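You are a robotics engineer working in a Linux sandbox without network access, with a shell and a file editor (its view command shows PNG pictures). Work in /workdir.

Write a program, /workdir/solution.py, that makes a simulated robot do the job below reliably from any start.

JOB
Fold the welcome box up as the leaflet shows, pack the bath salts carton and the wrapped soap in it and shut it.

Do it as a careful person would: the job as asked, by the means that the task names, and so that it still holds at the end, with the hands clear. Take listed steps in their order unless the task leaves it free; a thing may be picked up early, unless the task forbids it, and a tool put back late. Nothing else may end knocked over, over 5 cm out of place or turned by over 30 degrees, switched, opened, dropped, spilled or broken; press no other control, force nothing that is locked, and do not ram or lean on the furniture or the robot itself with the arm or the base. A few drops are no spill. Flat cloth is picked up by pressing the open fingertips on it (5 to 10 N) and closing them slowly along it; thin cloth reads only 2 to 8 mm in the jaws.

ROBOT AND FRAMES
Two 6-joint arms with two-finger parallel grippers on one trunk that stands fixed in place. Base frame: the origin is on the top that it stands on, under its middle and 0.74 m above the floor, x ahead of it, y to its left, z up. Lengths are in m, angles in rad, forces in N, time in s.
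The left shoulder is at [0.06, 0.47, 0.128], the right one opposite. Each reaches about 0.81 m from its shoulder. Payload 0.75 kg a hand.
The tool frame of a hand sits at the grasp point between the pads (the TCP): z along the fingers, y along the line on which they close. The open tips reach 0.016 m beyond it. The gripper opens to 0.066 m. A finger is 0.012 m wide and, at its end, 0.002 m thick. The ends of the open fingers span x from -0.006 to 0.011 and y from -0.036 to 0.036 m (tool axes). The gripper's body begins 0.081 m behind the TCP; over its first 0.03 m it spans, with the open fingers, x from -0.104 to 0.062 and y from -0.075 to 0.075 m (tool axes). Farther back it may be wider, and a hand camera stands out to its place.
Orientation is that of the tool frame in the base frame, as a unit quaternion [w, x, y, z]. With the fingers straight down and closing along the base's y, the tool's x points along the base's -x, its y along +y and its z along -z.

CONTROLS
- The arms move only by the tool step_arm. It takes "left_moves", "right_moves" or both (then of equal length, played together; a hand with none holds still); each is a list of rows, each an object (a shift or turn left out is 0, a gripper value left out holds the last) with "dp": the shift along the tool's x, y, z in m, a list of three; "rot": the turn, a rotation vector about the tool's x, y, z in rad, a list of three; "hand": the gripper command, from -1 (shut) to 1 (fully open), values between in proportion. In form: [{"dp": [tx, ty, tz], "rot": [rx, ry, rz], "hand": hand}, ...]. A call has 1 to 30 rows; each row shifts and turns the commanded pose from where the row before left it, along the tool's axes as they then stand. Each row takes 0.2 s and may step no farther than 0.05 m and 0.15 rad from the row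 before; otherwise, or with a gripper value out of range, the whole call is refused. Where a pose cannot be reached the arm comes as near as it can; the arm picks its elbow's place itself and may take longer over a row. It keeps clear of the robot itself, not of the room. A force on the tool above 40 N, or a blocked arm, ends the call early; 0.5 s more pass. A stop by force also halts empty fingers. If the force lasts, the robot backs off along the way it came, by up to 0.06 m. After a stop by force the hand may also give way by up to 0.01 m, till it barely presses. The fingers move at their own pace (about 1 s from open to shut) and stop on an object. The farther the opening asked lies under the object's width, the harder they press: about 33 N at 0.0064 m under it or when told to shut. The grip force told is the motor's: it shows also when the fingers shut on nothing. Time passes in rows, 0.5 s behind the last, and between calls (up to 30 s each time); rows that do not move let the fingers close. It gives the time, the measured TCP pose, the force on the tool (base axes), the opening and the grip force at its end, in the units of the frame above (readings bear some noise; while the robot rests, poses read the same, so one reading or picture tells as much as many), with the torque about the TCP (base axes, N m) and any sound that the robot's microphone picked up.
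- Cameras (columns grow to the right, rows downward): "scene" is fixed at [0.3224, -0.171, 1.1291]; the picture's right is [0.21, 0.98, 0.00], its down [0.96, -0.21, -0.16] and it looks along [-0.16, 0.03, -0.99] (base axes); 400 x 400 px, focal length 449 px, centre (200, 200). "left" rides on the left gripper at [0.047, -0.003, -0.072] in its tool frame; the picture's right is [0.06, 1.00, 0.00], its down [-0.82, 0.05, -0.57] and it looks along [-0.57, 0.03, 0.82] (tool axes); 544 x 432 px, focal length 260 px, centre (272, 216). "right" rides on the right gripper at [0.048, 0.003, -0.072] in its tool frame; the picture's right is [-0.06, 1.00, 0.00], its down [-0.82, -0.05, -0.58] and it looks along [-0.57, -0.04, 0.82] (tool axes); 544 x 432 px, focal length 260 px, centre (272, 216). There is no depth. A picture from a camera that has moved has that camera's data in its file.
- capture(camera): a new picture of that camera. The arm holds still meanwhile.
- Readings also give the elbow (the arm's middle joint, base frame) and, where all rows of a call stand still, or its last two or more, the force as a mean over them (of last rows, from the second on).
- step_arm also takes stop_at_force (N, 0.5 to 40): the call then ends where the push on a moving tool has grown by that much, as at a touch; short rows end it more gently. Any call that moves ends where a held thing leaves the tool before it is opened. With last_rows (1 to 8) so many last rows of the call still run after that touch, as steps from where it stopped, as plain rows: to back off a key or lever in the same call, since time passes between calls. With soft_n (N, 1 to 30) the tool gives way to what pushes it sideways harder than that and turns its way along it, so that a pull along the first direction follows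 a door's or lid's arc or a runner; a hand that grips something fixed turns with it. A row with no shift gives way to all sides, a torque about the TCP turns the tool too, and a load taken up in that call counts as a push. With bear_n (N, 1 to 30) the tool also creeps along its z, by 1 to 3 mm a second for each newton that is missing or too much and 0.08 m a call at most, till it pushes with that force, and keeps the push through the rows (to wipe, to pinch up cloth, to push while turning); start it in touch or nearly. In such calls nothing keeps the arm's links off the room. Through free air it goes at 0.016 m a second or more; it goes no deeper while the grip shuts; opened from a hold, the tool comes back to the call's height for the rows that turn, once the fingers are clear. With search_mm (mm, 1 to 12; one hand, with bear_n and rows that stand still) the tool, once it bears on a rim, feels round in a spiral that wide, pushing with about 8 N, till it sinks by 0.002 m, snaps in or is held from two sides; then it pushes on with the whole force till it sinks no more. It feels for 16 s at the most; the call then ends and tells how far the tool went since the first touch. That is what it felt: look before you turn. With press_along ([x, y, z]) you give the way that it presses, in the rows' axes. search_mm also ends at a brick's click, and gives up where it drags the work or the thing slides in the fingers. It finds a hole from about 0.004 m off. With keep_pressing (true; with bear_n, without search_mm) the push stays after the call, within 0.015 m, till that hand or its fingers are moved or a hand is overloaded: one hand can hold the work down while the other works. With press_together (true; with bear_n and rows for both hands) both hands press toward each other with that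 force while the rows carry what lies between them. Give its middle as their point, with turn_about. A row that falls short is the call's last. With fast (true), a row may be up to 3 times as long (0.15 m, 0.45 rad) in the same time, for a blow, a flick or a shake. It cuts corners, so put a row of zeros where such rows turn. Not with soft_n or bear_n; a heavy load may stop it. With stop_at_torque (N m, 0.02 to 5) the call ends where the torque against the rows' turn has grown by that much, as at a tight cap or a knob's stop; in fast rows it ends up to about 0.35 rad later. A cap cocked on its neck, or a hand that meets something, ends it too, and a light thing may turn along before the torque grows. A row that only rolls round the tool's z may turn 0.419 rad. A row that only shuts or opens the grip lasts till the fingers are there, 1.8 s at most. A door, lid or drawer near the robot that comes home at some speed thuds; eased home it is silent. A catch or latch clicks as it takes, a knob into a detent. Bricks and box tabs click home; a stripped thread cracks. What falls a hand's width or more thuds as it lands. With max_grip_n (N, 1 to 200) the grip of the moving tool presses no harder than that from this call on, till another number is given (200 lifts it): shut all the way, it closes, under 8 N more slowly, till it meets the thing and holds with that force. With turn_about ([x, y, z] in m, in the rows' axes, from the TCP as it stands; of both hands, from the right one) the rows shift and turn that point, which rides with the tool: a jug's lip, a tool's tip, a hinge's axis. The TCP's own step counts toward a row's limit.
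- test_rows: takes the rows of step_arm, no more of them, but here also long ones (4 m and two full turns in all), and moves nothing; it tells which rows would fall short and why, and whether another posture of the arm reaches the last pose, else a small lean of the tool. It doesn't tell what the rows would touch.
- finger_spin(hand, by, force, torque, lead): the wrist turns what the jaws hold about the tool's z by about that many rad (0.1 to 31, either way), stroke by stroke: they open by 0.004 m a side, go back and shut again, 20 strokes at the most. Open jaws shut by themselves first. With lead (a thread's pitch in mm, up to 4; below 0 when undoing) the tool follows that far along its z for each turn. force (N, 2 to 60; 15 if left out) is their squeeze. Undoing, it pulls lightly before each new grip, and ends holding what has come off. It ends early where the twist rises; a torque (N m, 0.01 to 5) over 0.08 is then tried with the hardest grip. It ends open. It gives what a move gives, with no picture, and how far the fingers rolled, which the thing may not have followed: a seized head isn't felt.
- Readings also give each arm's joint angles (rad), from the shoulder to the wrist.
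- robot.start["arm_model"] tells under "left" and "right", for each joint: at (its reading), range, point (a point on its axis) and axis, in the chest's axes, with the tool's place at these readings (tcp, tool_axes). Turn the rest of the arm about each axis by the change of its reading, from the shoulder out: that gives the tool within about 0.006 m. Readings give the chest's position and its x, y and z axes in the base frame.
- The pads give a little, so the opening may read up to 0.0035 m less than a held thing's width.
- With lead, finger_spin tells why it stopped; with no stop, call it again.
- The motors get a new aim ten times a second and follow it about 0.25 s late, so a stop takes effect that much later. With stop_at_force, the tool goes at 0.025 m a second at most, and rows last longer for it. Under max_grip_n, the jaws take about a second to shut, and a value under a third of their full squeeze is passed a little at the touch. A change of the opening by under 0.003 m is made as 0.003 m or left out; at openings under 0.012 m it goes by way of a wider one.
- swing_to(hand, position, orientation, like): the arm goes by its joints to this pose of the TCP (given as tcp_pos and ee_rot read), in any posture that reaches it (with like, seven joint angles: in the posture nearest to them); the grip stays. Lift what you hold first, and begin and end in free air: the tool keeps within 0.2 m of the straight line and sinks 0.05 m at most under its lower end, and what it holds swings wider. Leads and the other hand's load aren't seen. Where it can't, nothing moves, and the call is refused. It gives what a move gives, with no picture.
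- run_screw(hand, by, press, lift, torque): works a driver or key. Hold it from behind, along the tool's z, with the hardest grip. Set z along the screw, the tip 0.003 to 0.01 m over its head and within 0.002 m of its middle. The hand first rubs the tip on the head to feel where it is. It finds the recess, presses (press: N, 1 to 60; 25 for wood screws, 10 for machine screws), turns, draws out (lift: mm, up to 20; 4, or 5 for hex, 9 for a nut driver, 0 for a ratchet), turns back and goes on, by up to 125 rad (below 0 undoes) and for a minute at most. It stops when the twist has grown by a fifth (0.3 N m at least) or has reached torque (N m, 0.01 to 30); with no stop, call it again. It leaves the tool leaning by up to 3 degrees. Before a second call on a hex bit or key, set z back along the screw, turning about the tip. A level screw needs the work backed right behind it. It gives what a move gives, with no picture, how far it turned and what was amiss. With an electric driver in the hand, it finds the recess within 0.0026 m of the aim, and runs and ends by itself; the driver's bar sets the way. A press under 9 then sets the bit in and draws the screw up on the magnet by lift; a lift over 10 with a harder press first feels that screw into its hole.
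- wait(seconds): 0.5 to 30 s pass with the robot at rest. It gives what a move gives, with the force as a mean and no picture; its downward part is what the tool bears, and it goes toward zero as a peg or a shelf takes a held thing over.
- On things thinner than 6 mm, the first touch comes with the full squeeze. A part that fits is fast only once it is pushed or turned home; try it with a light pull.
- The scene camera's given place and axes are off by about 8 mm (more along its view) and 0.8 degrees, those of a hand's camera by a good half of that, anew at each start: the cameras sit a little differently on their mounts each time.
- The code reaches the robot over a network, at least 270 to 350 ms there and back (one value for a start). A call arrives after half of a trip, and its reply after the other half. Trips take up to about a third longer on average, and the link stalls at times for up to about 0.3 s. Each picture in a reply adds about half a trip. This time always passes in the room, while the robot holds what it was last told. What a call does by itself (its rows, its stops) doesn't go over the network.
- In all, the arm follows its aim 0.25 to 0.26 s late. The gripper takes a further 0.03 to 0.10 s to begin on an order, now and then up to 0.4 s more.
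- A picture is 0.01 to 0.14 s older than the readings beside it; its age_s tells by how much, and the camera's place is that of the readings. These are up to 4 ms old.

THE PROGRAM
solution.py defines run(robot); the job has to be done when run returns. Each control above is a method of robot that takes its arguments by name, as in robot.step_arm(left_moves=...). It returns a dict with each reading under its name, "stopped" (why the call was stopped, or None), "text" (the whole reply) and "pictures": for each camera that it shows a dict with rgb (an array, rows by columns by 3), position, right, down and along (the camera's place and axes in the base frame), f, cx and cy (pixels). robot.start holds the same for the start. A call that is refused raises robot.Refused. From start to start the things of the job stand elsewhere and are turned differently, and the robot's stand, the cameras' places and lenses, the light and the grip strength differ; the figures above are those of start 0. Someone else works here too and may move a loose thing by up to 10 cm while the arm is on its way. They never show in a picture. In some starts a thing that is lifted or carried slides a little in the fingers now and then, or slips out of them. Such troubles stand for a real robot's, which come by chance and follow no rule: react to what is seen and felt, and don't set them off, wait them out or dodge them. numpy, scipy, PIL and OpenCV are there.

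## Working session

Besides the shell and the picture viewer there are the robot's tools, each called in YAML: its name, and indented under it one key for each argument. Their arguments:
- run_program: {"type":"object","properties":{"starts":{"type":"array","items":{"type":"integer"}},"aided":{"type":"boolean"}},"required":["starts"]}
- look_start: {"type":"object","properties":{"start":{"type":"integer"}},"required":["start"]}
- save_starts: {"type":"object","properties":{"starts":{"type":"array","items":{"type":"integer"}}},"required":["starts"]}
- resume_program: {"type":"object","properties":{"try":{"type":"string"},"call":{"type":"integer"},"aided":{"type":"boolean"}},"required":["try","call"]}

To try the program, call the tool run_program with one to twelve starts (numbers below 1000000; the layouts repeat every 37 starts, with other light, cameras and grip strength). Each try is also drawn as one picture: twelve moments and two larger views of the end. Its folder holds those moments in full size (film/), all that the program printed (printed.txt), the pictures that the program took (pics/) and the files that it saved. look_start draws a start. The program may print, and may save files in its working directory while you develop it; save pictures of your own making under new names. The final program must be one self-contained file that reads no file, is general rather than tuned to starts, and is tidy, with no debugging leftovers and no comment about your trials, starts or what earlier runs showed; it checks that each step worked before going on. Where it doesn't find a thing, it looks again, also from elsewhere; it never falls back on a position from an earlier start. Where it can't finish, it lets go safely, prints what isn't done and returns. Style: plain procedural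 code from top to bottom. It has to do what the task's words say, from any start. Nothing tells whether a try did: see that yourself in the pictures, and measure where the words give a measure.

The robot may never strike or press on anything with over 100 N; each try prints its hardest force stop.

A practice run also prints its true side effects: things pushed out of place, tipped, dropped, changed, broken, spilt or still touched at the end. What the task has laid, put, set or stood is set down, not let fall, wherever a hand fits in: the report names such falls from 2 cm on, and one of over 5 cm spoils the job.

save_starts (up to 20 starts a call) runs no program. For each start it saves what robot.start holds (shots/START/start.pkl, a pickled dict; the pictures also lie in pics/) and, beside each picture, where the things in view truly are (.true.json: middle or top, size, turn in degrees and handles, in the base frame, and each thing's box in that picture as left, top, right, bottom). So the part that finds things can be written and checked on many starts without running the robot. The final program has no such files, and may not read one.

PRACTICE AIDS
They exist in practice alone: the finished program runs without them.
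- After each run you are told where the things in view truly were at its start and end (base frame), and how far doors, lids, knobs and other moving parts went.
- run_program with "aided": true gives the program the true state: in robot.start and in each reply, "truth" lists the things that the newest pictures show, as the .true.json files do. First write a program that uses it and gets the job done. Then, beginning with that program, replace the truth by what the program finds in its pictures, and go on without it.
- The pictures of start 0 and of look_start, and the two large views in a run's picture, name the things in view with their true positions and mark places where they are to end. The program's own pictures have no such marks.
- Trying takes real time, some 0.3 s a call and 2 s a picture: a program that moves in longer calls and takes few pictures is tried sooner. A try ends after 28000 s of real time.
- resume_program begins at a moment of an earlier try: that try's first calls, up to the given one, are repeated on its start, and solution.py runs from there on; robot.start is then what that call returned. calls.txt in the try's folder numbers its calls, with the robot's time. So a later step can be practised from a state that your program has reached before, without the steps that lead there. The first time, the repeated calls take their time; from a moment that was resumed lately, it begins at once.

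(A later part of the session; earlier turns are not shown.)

```bash
cd /workdir; cat > tab.py <<'E'
import pickle,json,numpy as np
np.set_printoptions(precision=3,suppress=True,linewidth=200)
for i in range(40):
    s=pickle.load(open(f'shots/{i}/start.pkl','rb'))
    th={}
    for c in ['scene','left','right']:
        for t in json.load(open(f'shots/{i}/pics/000_{c}.true.json'))['things']: th[t['name']]=t
    am=s['arm_model']
    b=th.get('welcome box',{})
    f=lambda n:(th[n]['centre'][:2],th[n]['size'],th[n]['yaw']) if n in th else None
    print(i,'sh',am['left']['point'][1][:2],'box',b.get('centre'),b.get('size'),b.get('yaw'),'salt',f('bath salts carton'),'soap',f('wrapped soap'))
    print('    cam',s['pictures']['scene']['position'],s['pictures']['scene']['f'],s['pictures']['left']['f'],s['chest position'],[n.replace('welcome box','') for n in th if n not in('welcome box','bath salts carton','wrapped soap')])
E
python3 tab.py
```

```text
0 sh [0.06, 0.47] box [0.183, -0.03, 0.001] [0.171, 0.112, 0.002] 121.0 salt ([0.207, -0.296], [0.085, 0.05, 0.017], -178.0) soap ([0.03, -0.296], [0.075, 0.048, 0.018], -167.0)
    cam [ 0.322 -0.171  1.129] 449.1 260.4 [-0.0001, -0.0, 0.1279] [' inside', ' left inner wall', ' left wall top']
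1 sh [0.06, 0.47] box [0.113, -0.15, 0.001] [0.171, 0.112, 0.002] -110.0 salt ([0.101, 0.134], [0.085, 0.05, 0.017], 103.0) soap ([0.412, 0.095], [0.075, 0.048, 0.018], -36.0)
    cam [-0.058 -0.139  0.997] 446.5 260.4 [-0.0, -0.0, 0.1281] [' inside', ' left lid wing', ' left back ear', ' left inner wall', ' left wall top', ' left outer wall', 'leaflet', 'guest shampoo miniature', ' lid', ' tuck flap', ' back wall', ' right lid wing', ' right back ear']
2 sh [0.06, 0.47] box [0.056, -0.204, 0.001] [0.171, 0.112, 0.002] -58.0 salt ([0.2, 0.104], [0.085, 0.05, 0.017], 129.0) soap ([0.361, 0.076], [0.075, 0.048, 0.018], 6.0)
    cam [-0.045 -0.05   1.136] 252.4 260.4 [-0.0001, -0.0001, 0.1281] [' inside', 'leaflet', 'guest shampoo miniature', ' right inner wall', ' right wall top', ' right back ear', ' right lid wing', ' right outer wall', ' right front ear']
3 sh [0.06, 0.47] box [0.038, -0.194, 0.001] [0.171, 0.112, 0.002] -115.0 salt ([0.212, 0.24], [0.085, 0.05, 0.017], -174.0) soap ([0.324, 0.088], [0.075, 0.048, 0.018], 144.0)
    cam [-0.597 -1.046  1.298] 549.5 260.4 [-0.0, -0.0, 0.1281] [' inside', ' left inner wall', ' left back ear', ' left lid wing', ' left wall top', ' left outer wall', 'leaflet', ' tuck flap', ' lid', ' left front ear', ' right lid wing', ' back wall', ' right back ear']
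4 sh [0.06, 0.47] box [0.295, 0.079, 0.001] [0.171, 0.112, 0.002] 103.0 salt ([0.171, -0.272], [0.085, 0.05, 0.017], 99.0) soap ([0.032, -0.105], [0.075, 0.048, 0.018], 119.0)
    cam [ 0.561 -0.151  1.354] 549.5 260.4 [0.0, 0.0002, 0.128] [' inside', ' front wall', ' left inner wall', ' left front ear', ' left wall top', ' left outer wall', ' back wall', ' left back ear', ' right front ear', ' right outer wall', ' right wall top', ' right back ear', ' left lid wing']
5 sh [0.06, 0.47] box [0.076, -0.2, 0.001] [0.171, 0.112, 0.002] -105.0 salt ([0.246, 0.149], [0.085, 0.05, 0.017], -151.0) soap ([0.343, 0.001], [0.075, 0.048, 0.018], -108.0)
    cam [-0.037  0.033  1.118] 288.7 260.4 [0.0, 0.0001, 0.1281] [' inside', ' right lid wing', ' tuck flap', ' lid', 'guest shampoo miniature', ' right back ear', ' back wall', 'leaflet', ' left lid wing', ' right outer wall', ' right wall top', ' right inner wall', ' left back ear']
6 sh [0.06, 0.47] box [0.126, -0.129, 0.001] [0.171, 0.112, 0.002] -76.0 salt ([0.247, 0.272], [0.085, 0.05, 0.017], 2.0) soap ([0.353, 0.119], [0.075, 0.048, 0.018], -94.0)
    cam [-0.342 -0.911  1.443] 549.5 260.4 [-0.0001, -0.0001, 0.1278] [' inside', 'leaflet', ' right lid wing', ' tuck flap', ' lid', ' left lid wing', ' right back ear', 'guest shampoo miniature', ' back wall', ' left back ear', ' right outer wall', ' right wall top', ' right inner wall']
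7 sh [0.06, 0.47] box [0.226, 0.061, 0.001] [0.171, 0.112, 0.002] 110.0 salt ([0.197, -0.249], [0.085, 0.05, 0.017], -145.0) soap ([0.044, -0.158], [0.075, 0.048, 0.018], -22.0)
    cam [ 0.306 -0.179  0.971] 394.1 260.4 [-0.0002, 0.0002, 0.128] [' inside', ' front wall', ' left front ear', ' left outer wall', ' right front ear', ' left wall top', ' left inner wall', ' right outer wall', ' back wall', ' right wall top', ' left back ear', ' right inner wall', ' right back ear']
8 sh [0.06, 0.47] box [0.133, -0.23, 0.001] [0.171, 0.112, 0.002] -61.0 salt ([0.155, 0.139], [0.085, 0.05, 0.017], -76.0) soap ([0.292, 0.096], [0.075, 0.048, 0.018], -1.0)
    cam [-0.332  0.619  1.24 ] 436.2 260.4 [0.0, -0.0, 0.1279] [' inside', ' right inner wall', ' right wall top', ' right outer wall', ' right back ear', 'guest shampoo miniature', ' right front ear', ' right lid wing', ' back wall', ' front wall', ' lid', 'leaflet', ' tuck flap']
9 sh [0.06, 0.47] box [0.236, 0.016, 0.001] [0.171, 0.112, 0.002] 90.0 salt ([0.262, -0.17], [0.085, 0.05, 0.017], -15.0) soap ([0.053, -0.134], [0.075, 0.048, 0.018], 11.0)
    cam [ 0.374 -0.115  1.012] 368.4 260.4 [0.0, 0.0001, 0.128] [' inside', ' front wall', ' right front ear', ' left front ear', ' right outer wall', ' left outer wall', ' right wall top', ' left wall top', ' back wall', ' right inner wall', ' left inner wall', ' right back ear', ' left back ear']
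10 sh [0.06, 0.47] box [0.158, -0.121, 0.001] [0.171, 0.112, 0.002] -127.0 salt ([0.195, 0.097], [0.085, 0.05, 0.017], -86.0) soap ([0.298, 0.106], [0.075, 0.048, 0.018], 136.0)
    cam [-0.528  0.645  0.784] 549.5 260.4 [-0.0001, -0.0002, 0.128] [' inside', ' left inner wall', ' left wall top', 'leaflet', ' left outer wall', ' left back ear', ' left front ear', ' left lid wing', 'guest shampoo miniature', ' lid', ' back wall', ' tuck flap', ' right lid wing']
11 sh [0.06, 0.47] box [0.079, -0.207, 0.001] [0.171, 0.112, 0.002] -118.0 salt ([0.186, 0.243], [0.085, 0.05, 0.017], -24.0) soap ([0.348, 0.073], [0.075, 0.048, 0.018], 5.0)
    cam [-0.189  0.135  1.366] 549.5 260.4 [0.0001, -0.0, 0.128] [' inside', 'guest shampoo miniature', ' left inner wall', ' tuck flap', 'leaflet', ' left lid wing', ' lid', ' left wall top', ' left back ear', ' left outer wall', ' back wall', ' right lid wing', ' right back ear']
12 sh [0.06, 0.47] box [0.215, 0.034, 0.001] [0.171, 0.112, 0.002] 98.0 salt ([0.115, -0.314], [0.085, 0.05, 0.017], -32.0) soap ([0.015, -0.176], [0.075, 0.048, 0.018], -127.0)
    cam [0.321 0.007 1.097] 373.9 260.4 [-0.0001, -0.0, 0.1282] [' inside', ' left inner wall', ' left wall top', ' left outer wall', ' right inner wall', ' left front ear', ' right front ear', ' left back ear', ' right wall top']
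13 sh [0.06, 0.47] box [0.163, 0.022, 0.001] [0.171, 0.112, 0.002] 56.0 salt ([0.217, -0.2], [0.085, 0.05, 0.017], -29.0) soap ([0.106, -0.209], [0.075, 0.048, 0.018], 151.0)
    cam [ 0.399 -0.189  1.038] 379.6 260.4 [-0.0, 0.0001, 0.128] [' inside', ' front wall', ' right front ear', ' left front ear', ' right outer wall', ' right wall top', ' right inner wall', ' left outer wall', ' back wall', ' left wall top', ' left inner wall', ' left back ear', ' lid']
14 sh [0.06, 0.47] box [0.102, -0.184, 0.001] [0.171, 0.112, 0.002] -65.0 salt ([0.196, 0.146], [0.085, 0.05, 0.017], 87.0) soap ([0.293, 0.124], [0.075, 0.048, 0.018], 3.0)
    cam [-0.206 -0.478  0.777] 460.7 260.4 [-0.0001, -0.0001, 0.1281] [' inside', 'leaflet', ' tuck flap', ' left lid wing', ' lid', ' right lid wing', ' right back ear', ' left back ear', ' right inner wall', ' back wall', 'guest shampoo miniature', ' right wall top', ' right outer wall']
15 sh [0.06, 0.47] box [0.226, 0.029, 0.001] [0.171, 0.112, 0.002] 79.0 salt ([0.13, -0.264], [0.085, 0.05, 0.017], 49.0) soap ([0.008, -0.21], [0.075, 0.048, 0.018], 26.0)
    cam [0.441 0.251 1.356] 524.7 260.4 [0.0001, -0.0001, 0.128] [' inside', ' front wall', ' right front ear', ' left front ear', ' right outer wall', ' left outer wall', ' back wall', ' right wall top', ' left wall top', ' right inner wall', ' right back ear', ' left back ear', ' left inner wall']
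16 sh [0.06, 0.47] box [0.174, 0.097, 0.001] [0.171, 0.112, 0.002] 111.0 salt ([0.026, -0.135], [0.085, 0.05, 0.017], 132.0) soap ([0.109, -0.328], [0.075, 0.048, 0.018], 90.0)
    cam [0.553 1.14  1.218] 549.5 260.4 [-0.0, 0.0001, 0.1278] [' inside', ' left front ear', ' front wall', ' left outer wall', ' left wall top', ' left inner wall', ' right front ear', ' left back ear', ' back wall', ' right outer wall', ' right wall top', ' right back ear', ' right inner wall']
17 sh [0.06, 0.47] box [0.21, 0.074, 0.001] [0.171, 0.112, 0.002] 77.0 salt ([0.189, -0.228], [0.085, 0.05, 0.017], -24.0) soap ([0.049, -0.148], [0.075, 0.048, 0.018], -16.0)
    cam [ 0.339 -0.041  0.977] 423.2 260.4 [0.0001, -0.0001, 0.1281] [' inside', ' right front ear', ' front wall', ' right outer wall', ' right wall top', ' left front ear', ' right inner wall', ' left outer wall', ' right back ear', ' left inner wall', ' back wall', ' left wall top', ' left back ear']
18 sh [0.06, 0.47] box [0.071, -0.152, 0.001] [0.171, 0.112, 0.002] -96.0 salt ([0.16, 0.084], [0.085, 0.05, 0.017], 109.0) soap ([0.387, 0.046], [0.075, 0.048, 0.018], 29.0)
    cam [-0.037 -0.273  1.094] 438.0 260.4 [-0.0001, 0.0001, 0.1281] [' inside', 'guest shampoo miniature', 'leaflet', ' right lid wing', ' tuck flap', ' lid', ' right back ear', ' back wall', ' right inner wall', ' right wall top', ' right outer wall', ' left lid wing']
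19 sh [0.06, 0.47] box [0.198, 0.174, 0.001] [0.171, 0.112, 0.002] 119.0 salt ([0.239, -0.264], [0.085, 0.05, 0.017], 85.0) soap ([0.151, -0.193], [0.075, 0.048, 0.018], 14.0)
    cam [ 0.409 -0.006  1.047] 440.7 260.4 [0.0001, 0.0001, 0.1278] [' inside', ' left inner wall', ' left wall top', ' left front ear', ' left outer wall', ' front wall', ' left back ear', ' left lid wing', ' right front ear', ' back wall', ' right outer wall', ' right back ear', ' lid']
20 sh [0.06, 0.47] box [0.102, -0.21, 0.001] [0.171, 0.112, 0.002] -125.0 salt ([0.132, 0.279], [0.085, 0.05, 0.017], -4.0) soap ([0.287, 0.087], [0.075, 0.048, 0.018], -176.0)
    cam [-0.052 -0.132  1.072] 368.6 260.4 [-0.0001, -0.0, 0.1281] [' inside', 'leaflet', ' left inner wall', ' left wall top', ' left outer wall', ' left back ear', ' lid', ' tuck flap', ' left lid wing', ' left front ear', ' back wall', ' right lid wing', ' right back ear']
21 sh [0.06, 0.47] box [0.067, -0.164, 0.001] [0.171, 0.112, 0.002] -119.0 salt ([0.151, 0.249], [0.085, 0.05, 0.017], 121.0) soap ([0.328, 0.15], [0.075, 0.048, 0.018], -42.0)
    cam [-0.264  0.328  0.92 ] 430.5 260.4 [-0.0001, -0.0001, 0.1281] [' inside', ' left lid wing', 'guest shampoo miniature', ' tuck flap', ' lid', ' left back ear', ' left inner wall', 'leaflet', ' left wall top', ' back wall', ' left outer wall', ' right lid wing', ' right back ear']
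22 sh [0.06, 0.47] box [0.115, -0.241, 0.001] [0.171, 0.112, 0.002] -124.0 salt ([0.392, 0.039], [0.085, 0.05, 0.017], 99.0) soap ([-0.004, 0.192], [0.075, 0.048, 0.018], -33.0)
    cam [-0.408  0.928  1.058] 470.7 260.4 [0.0001, 0.0, 0.1281] [' inside', ' lid', ' tuck flap', ' right lid wing', ' left lid wing', 'leaflet', ' back wall', ' right back ear', ' left back ear', 'guest shampoo miniature', ' right outer wall', ' left outer wall', ' left wall top']
23 sh [0.06, 0.47] box [0.258, 0.021, 0.001] [0.171, 0.112, 0.002] 119.0 salt ([0.259, -0.299], [0.085, 0.05, 0.017], -41.0) soap ([0.027, -0.157], [0.075, 0.048, 0.018], 79.0)
    cam [ 0.285 -0.344  0.963] 377.6 260.4 [-0.0002, 0.0, 0.128] [' inside', ' front wall', ' left outer wall', ' left front ear', ' back wall', ' left wall top', ' right outer wall', ' left back ear', ' right front ear', ' left inner wall', ' right back ear', ' right wall top', ' lid']
24 sh [0.06, 0.47] box [0.15, -0.158, 0.001] [0.171, 0.112, 0.002] -89.0 salt ([0.289, 0.102], [0.085, 0.05, 0.017], -157.0) soap ([0.342, 0.009], [0.075, 0.048, 0.018], -14.0)
    cam [-0.064  0.422  0.76 ] 484.4 260.4 [-0.0, -0.0001, 0.128] [' inside', ' left lid wing', ' left back ear', ' lid', ' tuck flap', ' left inner wall', 'leaflet', ' left wall top', ' left outer wall', ' back wall', ' right lid wing', ' right back ear', ' right outer wall']
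25 sh [0.06, 0.47] box [0.061, -0.196, 0.001] [0.171, 0.112, 0.002] -59.0 salt ([0.186, 0.095], [0.085, 0.05, 0.017], -31.0) soap ([0.238, 0.257], [0.075, 0.048, 0.018], 120.0)
    cam [-0.246 -0.67   1.171] 548.5 260.4 [0.0, -0.0001, 0.128] [' inside', ' tuck flap', ' lid', ' left lid wing', 'leaflet', ' right lid wing', ' back wall', ' left back ear', ' right back ear', ' right inner wall', ' left outer wall', ' right wall top', ' left wall top']
26 sh [0.06, 0.47] box [0.122, -0.146, 0.001] [0.171, 0.112, 0.002] -85.0 salt ([0.159, 0.235], [0.085, 0.05, 0.017], -149.0) soap ([0.29, 0.116], [0.075, 0.048, 0.018], 153.0)
    cam [-0.018  0.025  1.022] 468.0 260.4 [-0.0, 0.0, 0.1281] [' inside', ' right lid wing', 'leaflet', ' tuck flap', ' lid', ' left lid wing', ' right back ear', ' back wall', ' left back ear', ' right outer wall', ' right wall top', ' left inner wall', ' left wall top']
27 sh [0.06, 0.47] box [0.11, -0.206, 0.001] [0.171, 0.112, 0.002] -58.0 salt ([0.281, 0.049], [0.085, 0.05, 0.017], 129.0) soap ([0.447, 0.073], [0.075, 0.048, 0.018], -167.0)
    cam [-0.391 -0.316  0.834] 391.0 260.4 [-0.0, -0.0001, 0.128] [' inside', ' right inner wall', ' right wall top', ' right back ear', ' right outer wall', ' right lid wing', 'leaflet', ' right front ear', ' back wall', ' lid', ' front wall', 'guest shampoo miniature', ' tuck flap']
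28 sh [0.06, 0.47] box [0.055, -0.215, 0.001] [0.171, 0.112, 0.002] -95.0 salt ([0.08, 0.141], [0.085, 0.05, 0.017], 36.0) soap ([0.377, 0.107], [0.075, 0.048, 0.018], 80.0)
    cam [-0.062  0.06   1.125] 285.2 260.4 [-0.0001, 0.0001, 0.1279] [' inside', 'leaflet', ' right lid wing', ' tuck flap', ' right back ear', ' lid', 'guest shampoo miniature', ' back wall', ' right wall top', ' right inner wall', ' right outer wall', ' left lid wing', ' left back ear']
29 sh [0.06, 0.47] box [0.082, -0.168, 0.001] [0.171, 0.112, 0.002] -108.0 salt ([0.104, 0.143], [0.085, 0.05, 0.017], 11.0) soap ([0.238, 0.23], [0.075, 0.048, 0.018], 171.0)
    cam [-0.049 -0.236  1.003] 426.8 260.4 [-0.0001, 0.0001, 0.128] [' inside', 'leaflet', 'guest shampoo miniature', ' left lid wing', ' left back ear', ' left inner wall', ' left wall top', ' lid', ' tuck flap', ' left outer wall', ' back wall', ' right lid wing', ' right back ear']
30 sh [0.06, 0.47] box [0.027, -0.164, 0.001] [0.171, 0.112, 0.002] -124.0 salt ([0.12, 0.197], [0.085, 0.05, 0.017], 160.0) soap ([0.314, 0.083], [0.075, 0.048, 0.018], -20.0)
    cam [-0.124 -0.083  1.109] 285.2 260.4 [-0.0001, -0.0, 0.1279] [' inside', 'guest shampoo miniature', 'leaflet', ' tuck flap', ' lid', ' left lid wing', ' right lid wing', ' back wall', ' left back ear', ' right back ear']
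31 sh [0.06, 0.47] box [0.062, -0.208, 0.001] [0.171, 0.112, 0.002] -89.0 salt ([0.277, 0.045], [0.085, 0.05, 0.017], -90.0) soap ([0.454, 0.095], [0.075, 0.048, 0.018], -83.0)
    cam [-0.083  0.166  1.073] 362.7 260.4 [-0.0001, -0.0, 0.1281] [' inside', 'leaflet', 'guest shampoo miniature', ' right lid wing', ' tuck flap', ' lid', ' right back ear', ' back wall', ' right inner wall', ' right wall top', ' right outer wall', ' left lid wing']
32 sh [0.06, 0.47] box [0.034, -0.189, 0.001] [0.171, 0.112, 0.002] -111.0 salt ([0.131, 0.118], [0.085, 0.05, 0.017], 22.0) soap ([0.348, 0.056], [0.075, 0.048, 0.018], 54.0)
    cam [-0.196 -0.17   0.964] 415.6 260.4 [0.0002, 0.0002, 0.128] [' inside', ' left lid wing', ' left back ear', ' left inner wall', ' left wall top', ' left outer wall', ' tuck flap', 'leaflet', ' lid', ' right lid wing', ' back wall', ' left front ear', ' right back ear']
33 sh [0.06, 0.47] box [0.028, -0.167, 0.001] [0.171, 0.112, 0.002] -113.0 salt ([0.07, 0.153], [0.085, 0.05, 0.017], 2.0) soap ([0.371, 0.151], [0.075, 0.048, 0.018], -140.0)
    cam [-0.033 -0.13   1.023] 349.8 260.4 [0.0, -0.0002, 0.1281] [' inside', ' left lid wing', ' left back ear', ' left inner wall', ' left wall top', 'leaflet', ' left outer wall', ' tuck flap', ' lid', 'guest shampoo miniature', ' back wall', ' right lid wing', ' left front ear']
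34 sh [0.06, 0.47] box [0.155, 0.092, 0.001] [0.171, 0.112, 0.002] 76.0 salt ([0.157, -0.266], [0.085, 0.05, 0.017], 177.0) soap ([0.044, -0.201], [0.075, 0.048, 0.018], -11.0)
    cam [ 0.378 -0.116  0.98 ] 398.2 260.4 [0.0001, 0.0, 0.128] [' inside', ' front wall', ' left front ear', ' right front ear', ' left outer wall', ' right outer wall', ' left wall top', ' right wall top', ' left inner wall', ' right inner wall', ' back wall', ' left back ear', ' right back ear']
35 sh [0.06, 0.47] box [0.093, -0.154, 0.001] [0.171, 0.112, 0.002] -87.0 salt ([0.433, 0.156], [0.085, 0.05, 0.017], -42.0) soap ([0.189, 0.133], [0.075, 0.048, 0.018], -84.0)
    cam [-0.062 -0.075  0.993] 403.1 260.4 [0.0001, 0.0001, 0.1279] [' inside', 'leaflet', ' tuck flap', ' right lid wing', ' lid', ' left lid wing', 'guest shampoo miniature', ' right back ear', ' back wall', ' left back ear', ' left inner wall', ' left wall top', ' right outer wall']
36 sh [0.06, 0.47] box [0.095, -0.209, 0.001] [0.171, 0.112, 0.002] -73.0 salt ([0.349, 0.031], [0.085, 0.05, 0.017], -178.0) soap ([0.305, 0.173], [0.075, 0.048, 0.018], -46.0)
    cam [-0.161 -0.269  0.96 ] 441.0 260.4 [0.0002, 0.0001, 0.1279] [' inside', ' left lid wing', ' tuck flap', ' lid', ' left back ear', ' back wall', 'leaflet', ' right lid wing', ' left wall top', ' left inner wall', ' left outer wall', ' right back ear', 'guest shampoo miniature']
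37 sh [0.06, 0.47] box [0.183, -0.03, 0.001] [0.171, 0.112, 0.002] 121.0 salt ([0.207, -0.296], [0.085, 0.05, 0.017], -178.0) soap ([0.03, -0.296], [0.075, 0.048, 0.018], -167.0)
    cam [0.496 0.222 1.024] 377.0 260.4 [0.0001, 0.0001, 0.1279] [' inside', ' left inner wall', ' left wall top', ' left outer wall', ' left back ear', ' left front ear', ' left lid wing', ' back wall', ' lid']
38 sh [0.06, 0.47] box [0.113, -0.15, 0.001] [0.171, 0.112, 0.002] -110.0 salt ([0.101, 0.134], [0.085, 0.05, 0.017], 103.0) soap ([0.412, 0.095], [0.075, 0.048, 0.018], -36.0)
    cam [-0.022  0.073  0.993] 394.8 260.4 [0.0002, -0.0, 0.128] [' inside', ' left inner wall', ' left back ear', ' left lid wing', ' left wall top', ' left outer wall', ' tuck flap', 'leaflet', ' right lid wing', ' lid', ' left front ear', ' back wall', ' right back ear']
39 sh [0.06, 0.47] box [0.056, -0.204, 0.001] [0.171, 0.112, 0.002] -58.0 salt ([0.2, 0.104], [0.085, 0.05, 0.017], 129.0) soap ([0.361, 0.076], [0.075, 0.048, 0.018], 6.0)
    cam [-0.158 -0.192  1.086] 305.9 260.4 [-0.0, -0.0, 0.1281] [' inside', 'guest shampoo miniature', 'leaflet', ' right inner wall', ' right lid wing', ' right back ear', ' right wall top', ' right outer wall']
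```

```bash
cd /workdir; cat > tab2.py <<'E'
import pickle,json,numpy as np,collections
np.set_printoptions(precision=4,suppress=True,linewidth=200)
acc=collections.defaultdict(list); ex={}
for i in range(40):
    th={}
    for c in ['scene','left','right']:
        for t in json.load(open(f'shots/{i}/pics/000_{c}.true.json'))['things']: th[t['name']]=t
    b=th['welcome box']; a=np.radians(b['yaw']); R=np.array([[np.cos(a),-np.sin(a),0],[np.sin(a),np.cos(a),0],[0,0,1]]); c=np.array(b['centre']);c[2]=0
    for n,t in th.items():
        ex[n]=t
        if 'pivot' in t:
            h=t.get('handles',[[np.nan]*3])[0]
            acc[n].append(np.r_[R.T@(t['centre']-c),R.T@(t['pivot']-c),R.T@t['axis'],R.T@(h-c)])
        if 'top' in t: acc[n].append(R.T@(t['top']-c))
    if 'leaflet' in th: print(i,th['leaflet']['centre'],th['leaflet']['yaw'],th.get('guest shampoo miniature',{}).get('centre'))
for n,v in sorted(acc.items()): print(n,len(v),np.mean(v,0),ex[n].get('shut_open'))
for n in ex: print(ex[n])
E
python3 tab2.py; python3 -c "
import pickle,numpy as np
from PIL import Image
ims=[pickle.load(open(f'shots/{i}/start.pkl','rb'))['pictures']['scene']['rgb'] for i in range(20,40)]
Image.fromarray(np.vstack([np.hstack(ims[r*5:r*5+5]) for r in range(4)])).save('v/all.png')"
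```

```text
1 [0.524, -0.191, 0.133] -85.0 [0.44, 0.25, 0.028]
2 [0.495, -0.205, 0.133] -102.0 [0.44, 0.25, 0.028]
3 [0.499, -0.213, 0.133] -85.0 None
5 [0.529, -0.168, 0.133] -90.0 [0.44, 0.25, 0.028]
6 [0.501, -0.212, 0.133] -94.0 [0.44, 0.3, 0.028]
8 [0.518, -0.125, 0.133] -86.0 [0.44, 0.25, 0.028]
10 [0.521, -0.087, 0.133] -88.0 [0.44, 0.25, 0.028]
11 [0.522, -0.223, 0.133] -86.0 [0.44, 0.25, 0.028]
14 [0.474, -0.004, 0.133] -87.0 [0.44, 0.3, 0.028]
18 [0.523, -0.247, 0.133] -89.0 [0.44, 0.25, 0.028]
20 [0.473, -0.037, 0.133] -84.0 None
21 [0.528, -0.262, 0.133] -91.0 [0.44, 0.25, 0.028]
22 [0.498, -0.269, 0.133] -85.0 [0.44, 0.25, 0.028]
24 [0.52, -0.183, 0.133] -91.0 None
25 [0.497, -0.119, 0.133] -90.0 None
26 [0.536, -0.145, 0.133] -89.0 None
27 [0.5, -0.236, 0.133] -101.0 [0.44, 0.25, 0.028]
28 [0.445, -0.272, 0.133] -105.0 [0.44, 0.25, 0.028]
29 [0.463, -0.064, 0.133] -84.0 [0.44, 0.25, 0.028]
30 [0.428, -0.211, 0.133] -85.0 [0.39, 0.3, 0.028]
31 [0.46, -0.24, 0.133] -98.0 [0.44, 0.25, 0.028]
32 [0.534, -0.198, 0.133] -91.0 None
33 [0.5, -0.201, 0.133] -94.0 [0.44, 0.25, 0.028]
35 [0.492, -0.232, 0.133] -89.0 [0.44, 0.25, 0.028]
36 [0.504, -0.237, 0.133] -94.0 [0.44, 0.25, 0.028]
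38 [0.524, -0.191, 0.133] -85.0 None
39 [0.495, -0.205, 0.133] -102.0 [0.44, 0.25, 0.028]
welcome box back wall 36 [-0.0002  0.0846  0.001  -0.      0.0559  0.001   1.0003  0.0008  0.         nan     nan     nan] [90.0, 0.0]
welcome box front wall 12 [ 0.0002 -0.0843  0.001  -0.     -0.0561  0.001  -0.9994 -0.001   0.         nan     nan     nan] [90.0, 0.0]
welcome box inside 40 [-0.0001  0.0039  0.002 ] None
welcome box left back ear 33 [-0.1082  0.0827  0.001  -0.0835  0.0848  0.001  -0.0015  1.0002  0.     -0.1275  0.0788  0.001 ] [90.0, 0.0]
welcome box left front ear 18 [-0.1079 -0.0831  0.001  -0.0832 -0.0851  0.001  -0.0013  0.9997  0.     -0.1273 -0.0792  0.001 ] [90.0, 0.0]
welcome box left inner wall 27 [-0.1757 -0.0003  0.001  -0.1477 -0.0002  0.001  -0.0016  1.0001  0.     -0.196  -0.0004  0.001 ] [90.0, 0.0]
welcome box left lid wing 26 [-0.099   0.1695  0.001  -0.0778  0.1669  0.001  -0.0011  1.0006  0.     -0.1188  0.1811  0.001 ] [90.0, 0.0]
welcome box left outer wall 26 [-0.1146 -0.0001  0.001  -0.0858 -0.0002  0.001  -0.0018  0.9998  0.         nan     nan     nan] [90.0, 0.0]
welcome box left wall top 29 [-0.1453 -0.0003  0.001  -0.1428 -0.0004  0.001  -0.0018  1.      0.         nan     nan     nan] [90.0, 0.0]
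welcome box lid 29 [-0.0002  0.1678  0.001  -0.0001  0.1128  0.001   1.0006  0.0005  0.         nan     nan     nan] [90.0, 0.0]
welcome box right back ear 34 [ 0.1079  0.0831  0.001   0.0832  0.0851  0.001   0.0009 -1.0004  0.      0.1272  0.0791  0.001 ] [90.0, 0.0]
welcome box right front ear 14 [ 0.1082 -0.083   0.001   0.0835 -0.0849  0.001   0.0009 -0.9996  0.      0.1274 -0.0789  0.001 ] [90.0, 0.0]
welcome box right inner wall 19 [ 0.1757 -0.0002  0.001   0.1475 -0.0001  0.001  -0.0006 -1.0005  0.      0.1959 -0.0001  0.001 ] [90.0, 0.0]
welcome box right lid wing 27 [ 0.0987  0.1697  0.001   0.0773  0.1671  0.001   0.0002 -1.0008  0.      0.1183  0.1814  0.001 ] [90.0, 0.0]
welcome box right outer wall 24 [ 0.1144  0.0001  0.001   0.0857 -0.0001  0.001   0.0009 -1.0006  0.         nan     nan     nan] [90.0, 0.0]
welcome box right wall top 22 [ 0.1452  0.      0.001   0.1428 -0.      0.001   0.0002 -1.0004  0.         nan     nan     nan] [90.0, 0.0]
welcome box tuck flap 25 [-0.0002  0.2481  0.001  -0.0003  0.2226  0.001   1.0007  0.0002  0.     -0.0003  0.2658  0.001 ] [90.0, 0.0]
{'name': 'welcome box', 'centre': [0.056, -0.204, 0.001], 'size': [0.171, 0.112, 0.002], 'yaw': -58.0, 'tilt': 0, 'foot_top_z': [0.0, 0.002]}
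{'name': 'bath salts carton', 'centre': [0.2, 0.104, 0.009], 'size': [0.085, 0.05, 0.017], 'yaw': 129.0, 'tilt': 0, 'foot_top_z': [0.0, 0.017]}
{'name': 'welcome box inside', 'top': [0.059, -0.202, 0.002], 'size': [0.132, 0.086], 'yaw': -58.0}
{'name': 'wrapped soap', 'centre': [0.361, 0.076, 0.009], 'size': [0.075, 0.048, 0.018], 'yaw': 6.0, 'tilt': 0, 'foot_top_z': [0.0, 0.018]}
{'name': 'welcome box left inner wall', 'centre': [0.172, 0.016, 0.001], 'handles': [[0.179, 0.035, 0.001]], 'moves': 'turns', 'axis': [0.94, -0.34, 0.0], 'pivot': [0.163, -0.011, 0.001], 'now': 0.0, 'shut_open': [90.0, 0.0], 'box': [505, 0, 519, 4]}
{'name': 'welcome box left wall top', 'centre': [0.162, -0.013, 0.001], 'moves': 'turns', 'axis': [0.94, -0.34, 0.0], 'pivot': [0.161, -0.015, 0.001], 'now': 0.0, 'shut_open': [90.0, 0.0]}
{'name': 'welcome box left lid wing', 'centre': [0.306, -0.114, 0.001], 'handles': [[0.324, -0.099, 0.001]], 'moves': 'turns', 'axis': [0.94, -0.34, 0.0], 'pivot': [0.296, -0.133, 0.001], 'now': 0.0, 'shut_open': [90.0, 0.0], 'box': [358, 29, 411, 114]}
{'name': 'welcome box left back ear', 'centre': [0.228, -0.076, 0.001], 'handles': [[0.23, -0.056, 0.001]], 'moves': 'turns', 'axis': [0.94, -0.34, 0.0], 'pivot': [0.221, -0.1, 0.001], 'now': 0.0, 'shut_open': [90.0, 0.0], 'box': [403, 0, 460, 33]}
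{'name': 'welcome box left outer wall', 'centre': [0.152, -0.042, 0.001], 'moves': 'turns', 'axis': [0.94, -0.34, 0.0], 'pivot': [0.142, -0.069, 0.001], 'now': -0.0, 'shut_open': [90.0, 0.0]}
{'name': 'leaflet', 'centre': [0.495, -0.205, 0.133], 'size': [0.42, 0.193, 0.265], 'yaw': -102.0, 'tilt': 0, 'foot_top_z': [0.0, 0.265], 'box': [274, 35, 544, 317]}
{'name': 'guest shampoo miniature', 'centre': [0.44, 0.25, 0.028], 'size': [0.024, 0.024, 0.055], 'yaw': 171.0, 'tilt': 0, 'foot_top_z': [0.0, 0.055]}
{'name': 'welcome box lid', 'centre': [0.271, -0.206, 0.001], 'moves': 'turns', 'axis': [-0.34, -0.94, 0.0], 'pivot': [0.219, -0.188, 0.001], 'now': -0.0, 'shut_open': [90.0, 0.0], 'box': [251, 0, 397, 117]}
{'name': 'welcome box tuck flap', 'centre': [0.346, -0.233, 0.001], 'handles': [[0.363, -0.239, 0.001]], 'moves': 'turns', 'axis': [-0.34, -0.94, 0.0], 'pivot': [0.323, -0.225, 0.001], 'now': -0.0, 'shut_open': [90.0, 0.0], 'box': [249, 82, 354, 146]}
{'name': 'welcome box back wall', 'centre': [0.193, -0.178, 0.001], 'moves': 'turns', 'axis': [-0.34, -0.94, 0.0], 'pivot': [0.166, -0.169, 0.001], 'now': -0.0, 'shut_open': [90.0, 0.0], 'box': [337, 0, 415, 29]}
{'name': 'welcome box right lid wing', 'centre': [0.252, -0.198, 0.001], 'handles': [[0.273, -0.209, 0.001]], 'moves': 'turns', 'axis': [-0.85, -0.53, 0.0], 'pivot': [0.239, -0.181, 0.001], 'now': 0.0, 'shut_open': [90.0, 0.0]}
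{'name': 'welcome box right back ear', 'centre': [0.184, -0.252, 0.001], 'handles': [[0.19, -0.27, 0.001]], 'moves': 'turns', 'axis': [-0.85, -0.53, 0.0], 'pivot': [0.172, -0.23, 0.001], 'now': 0.0, 'shut_open': [90.0, 0.0]}
{'name': 'welcome box right inner wall', 'centre': [0.149, -0.353, 0.001], 'handles': [[0.16, -0.37, 0.001]], 'moves': 'turns', 'axis': [-0.85, -0.53, 0.0], 'pivot': [0.134, -0.329, 0.001], 'now': 0.0, 'shut_open': [90.0, 0.0]}
{'name': 'welcome box right wall top', 'centre': [0.133, -0.327, 0.001], 'moves': 'turns', 'axis': [-0.85, -0.53, 0.0], 'pivot': [0.132, -0.325, 0.001], 'now': 0.0, 'shut_open': [90.0, 0.0]}
{'name': 'welcome box right outer wall', 'centre': [0.117, -0.301, 0.001], 'moves': 'turns', 'axis': [-0.85, -0.53, 0.0], 'pivot': [0.101, -0.277, 0.001], 'now': -0.0, 'shut_open': [90.0, 0.0]}
{'name': 'welcome box right front ear', 'centre': [0.262, 0.177, 0.001], 'handles': [[0.262, 0.197, 0.001]], 'moves': 'turns', 'axis': [0.97, -0.24, 0.0], 'pivot': [0.258, 0.153, 0.001], 'now': -0.0, 'shut_open': [90.0, 0.0]}
{'name': 'welcome box left front ear', 'centre': [0.071, -0.02, 0.001], 'handles': [[0.082, -0.003, 0.001]], 'moves': 'turns', 'axis': [0.94, -0.34, 0.0], 'pivot': [0.061, -0.043, 0.001], 'now': -0.0, 'shut_open': [90.0, 0.0]}
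{'name': 'welcome box front wall', 'centre': [0.237, 0.072, 0.001], 'moves': 'turns', 'axis': [-0.24, -0.97, 0.0], 'pivot': [0.21, 0.078, 0.001], 'now': 0.0, 'shut_open': [90.0, 0.0], 'box': [438, 11, 544, 95]}
```

View /workdir/v/all.png

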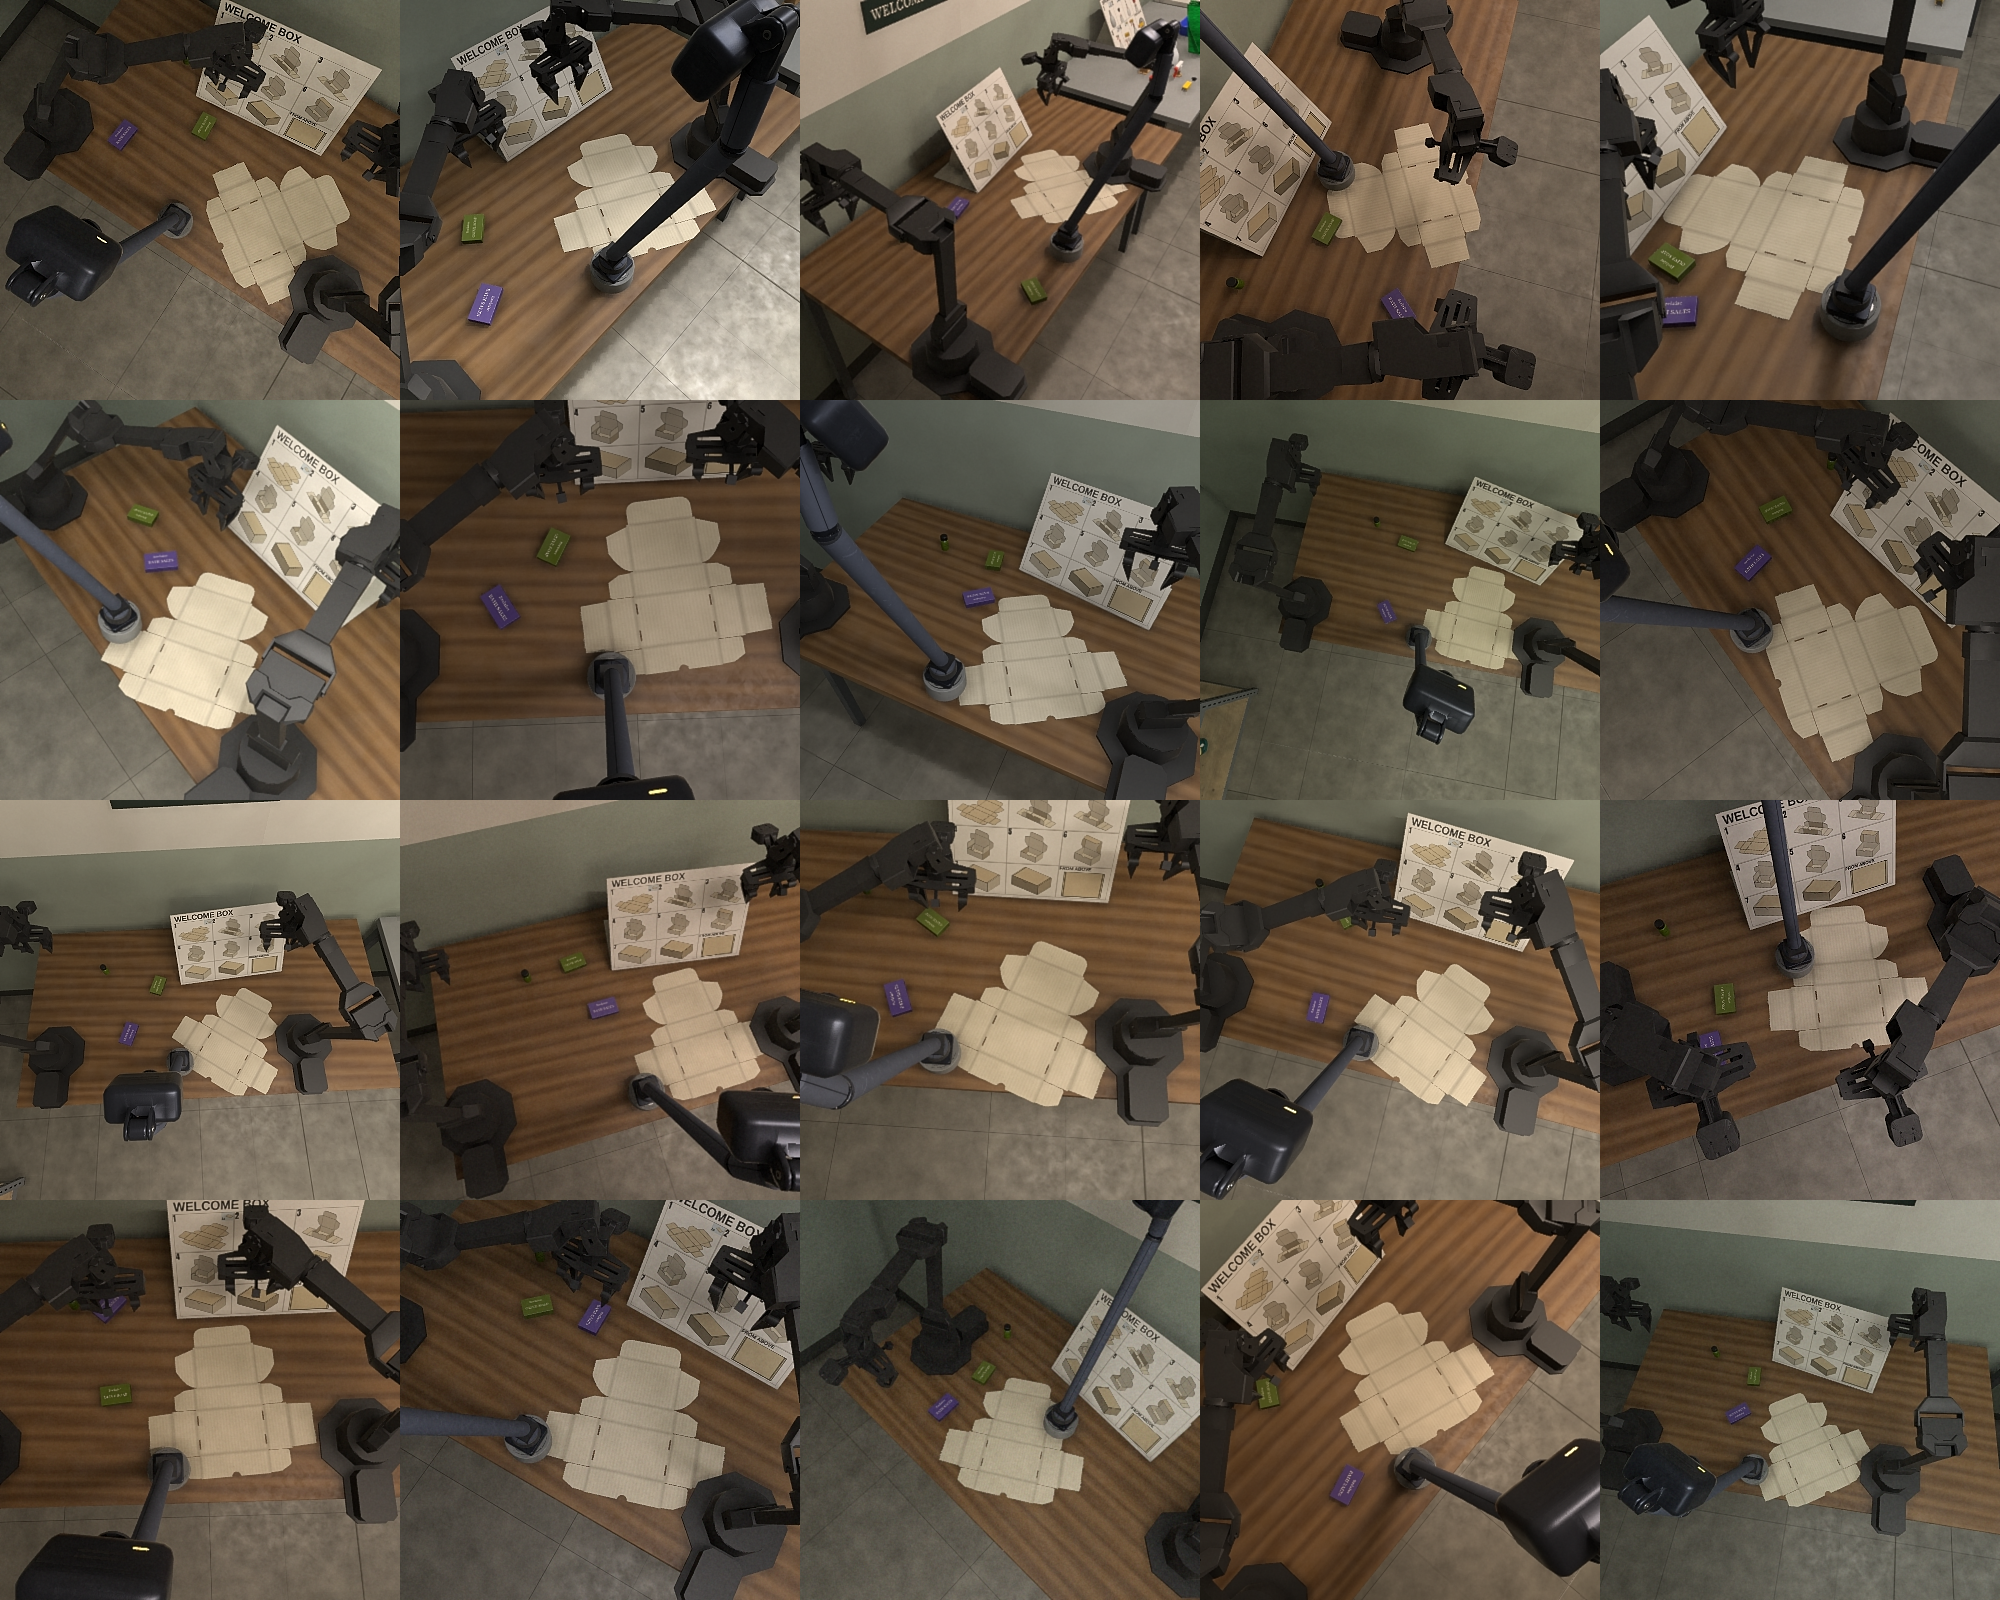

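```bash
cd /workdir; python3 -c "
import pickle,numpy as np
from PIL import Image
ims=[pickle.load(open(f'shots/{i}/start.pkl','rb'))['pictures'][c]['rgb'][::-1,::-1] for i,c in [(1,'left'),(1,'right'),(26,'right'),(35,'right'),(3,'right'),(21,'right')]]
Image.fromarray(np.vstack([np.hstack(ims[r*3:r*3+3]) for r in range(2)])).save('v/all.png')"
```

```text
(no output)
```

View /workdir/v/all.png

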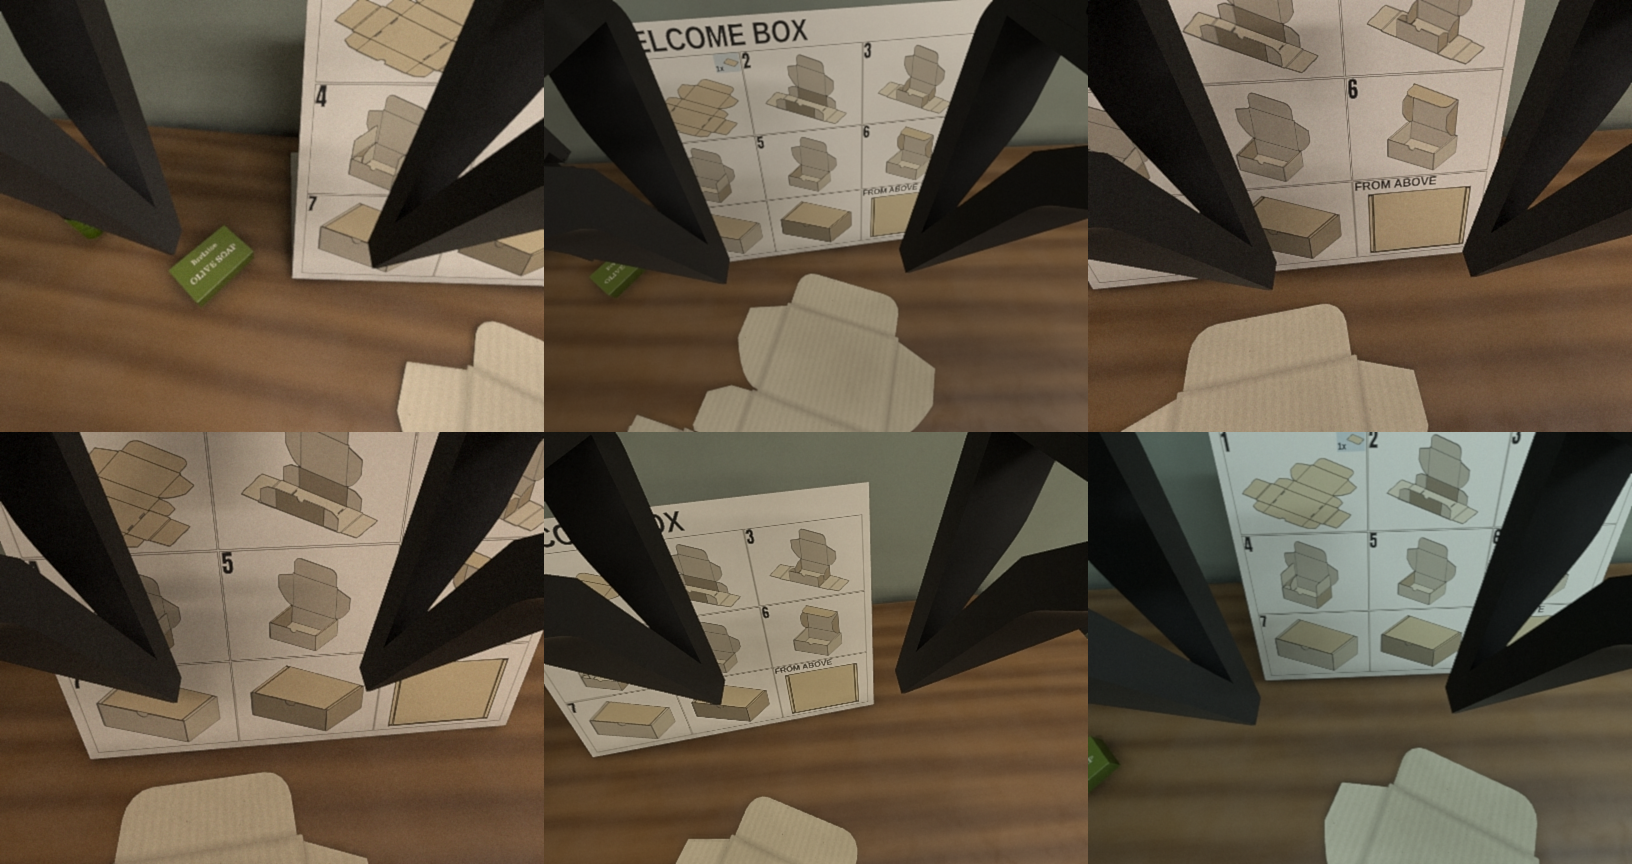

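```bash
cd /workdir; which gcc g++ cc clang; python3 -c "
import cv2,scipy,numpy;print(cv2.__version__,scipy.__version__,numpy.__version__)
import importlib
for m in ['matplotlib','numba','sklearn','skimage']:
    print(m,importlib.util.find_spec(m) is not None)"
cat > solution.py <<'E'
import numpy as np, time
from scipy.spatial.transform import Rotation as Rot
np.set_printoptions(precision=4,suppress=True,linewidth=200)
def pose(r,h):
    w,x,y,z=r[h+'_ee_rot']; return np.array(r[h+'_tcp_pos']),Rot.from_quat([x,y,z,w]).as_matrix()
def rows(p0,R0,p1,R1,step=0.03,ang=0.12):
    rv=Rot.from_matrix(R0.T@R1).as_rotvec()
    n=max(1,int(np.ceil(max(np.linalg.norm(p1-p0)/step,np.linalg.norm(rv)/ang))))
    out=[];R=R0
    for i in range(n):
        out.append({'dp':list(R.T@(p1-p0)/n),'rot':list(rv/n)}); R=R@Rot.from_rotvec(rv/n).as_matrix()
    return out
def run(robot):
    r=robot.start
    print([k for k in r])
    h='right'
    p,R=pose(r,h)
    def show(tag,r):
        q,Q=pose(r,h)
        print(tag,r['time'],'err mm',(q-p)*1000,'deg',np.degrees(Rot.from_matrix(Q@R.T).as_rotvec()),'F',r[h+'_contact_force'],r['stopped'],list(r['pictures']),r[h+'_joint angles'])
    D=np.diag([-1.,1,-1])
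    for k,(p1,yaw) in enumerate([([0.25,-0.25,0.2],0.8),([0.25,-0.1,0.15],1.2),([0.25,-0.1,0.08],1.57),([0.25,0.0,0.08],1.57),([0.25,0.0,0.09],1.57),([0.25,0.0,0.08],1.57),([0.255,0.0,0.08],1.57),([0.25,0.0,0.08],1.57),([0.25,-0.005,0.08],1.57),([0.25,0.0,0.08],1.57)]):
        p1=np.array(p1);R1=Rot.from_rotvec([0,0,yaw]).as_matrix()@D
        t=time.time()
        r=robot.step_arm(right_moves=rows(p,R,p1,R1)); p,R=p1,R1
        show('move',r)
        if k==0: print(r['text'],[k for k in r],time.time()-t)
        r=robot.step_arm(right_moves=[{}]*3); show('zero',r)
    t=time.time();c=robot.capture(camera='right'); print(c['text'],[k for k in c],time.time()-t); print(c.get('truth'))
    print(robot.test_rows(right_moves=rows(p,R,np.array([0.0,0,0.12]),R)))
    for k in range(14):
        p1=p+[0,0,-0.04 if k==0 else -0.004]
        r=robot.step_arm(right_moves=rows(p,R,p1,R)+[{},{}]); p=p1
        show('down %.3f'%p[2],r)
    robot.capture(camera='right');robot.capture(camera='scene')
    p1=p+[0,0,0.1];r=robot.step_arm(right_moves=rows(p,R,p1,R)+[{},{}]); p=p1; show('up',r)
    p1=p+[0,0,-0.1];r=robot.step_arm(right_moves=rows(p,R,p1,R,0.005),stop_at_force=5); p=p1; show('touch',r); print(r['text'])
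    p1=p+[0,0,0.1];r=robot.step_arm(right_moves=rows(p,R,p1,R)+[{},{}]); p=p1; show('up',r)
E
```

```text
4.12.0 1.16.1 2.3.5
matplotlib False
numba False
sklearn False
skimage Falsewhich: no gcc in (/usr/local/sbin:/usr/local/bin:/usr/sbin:/usr/bin:/sbin:/bin)
which: no g++ in (/usr/local/sbin:/usr/local/bin:/usr/sbin:/usr/bin:/sbin:/bin)
which: no cc in (/usr/local/sbin:/usr/local/bin:/usr/sbin:/usr/bin:/sbin:/bin)
which: no clang in (/usr/local/sbin:/usr/local/bin:/usr/sbin:/usr/bin:/sbin:/bin)
```

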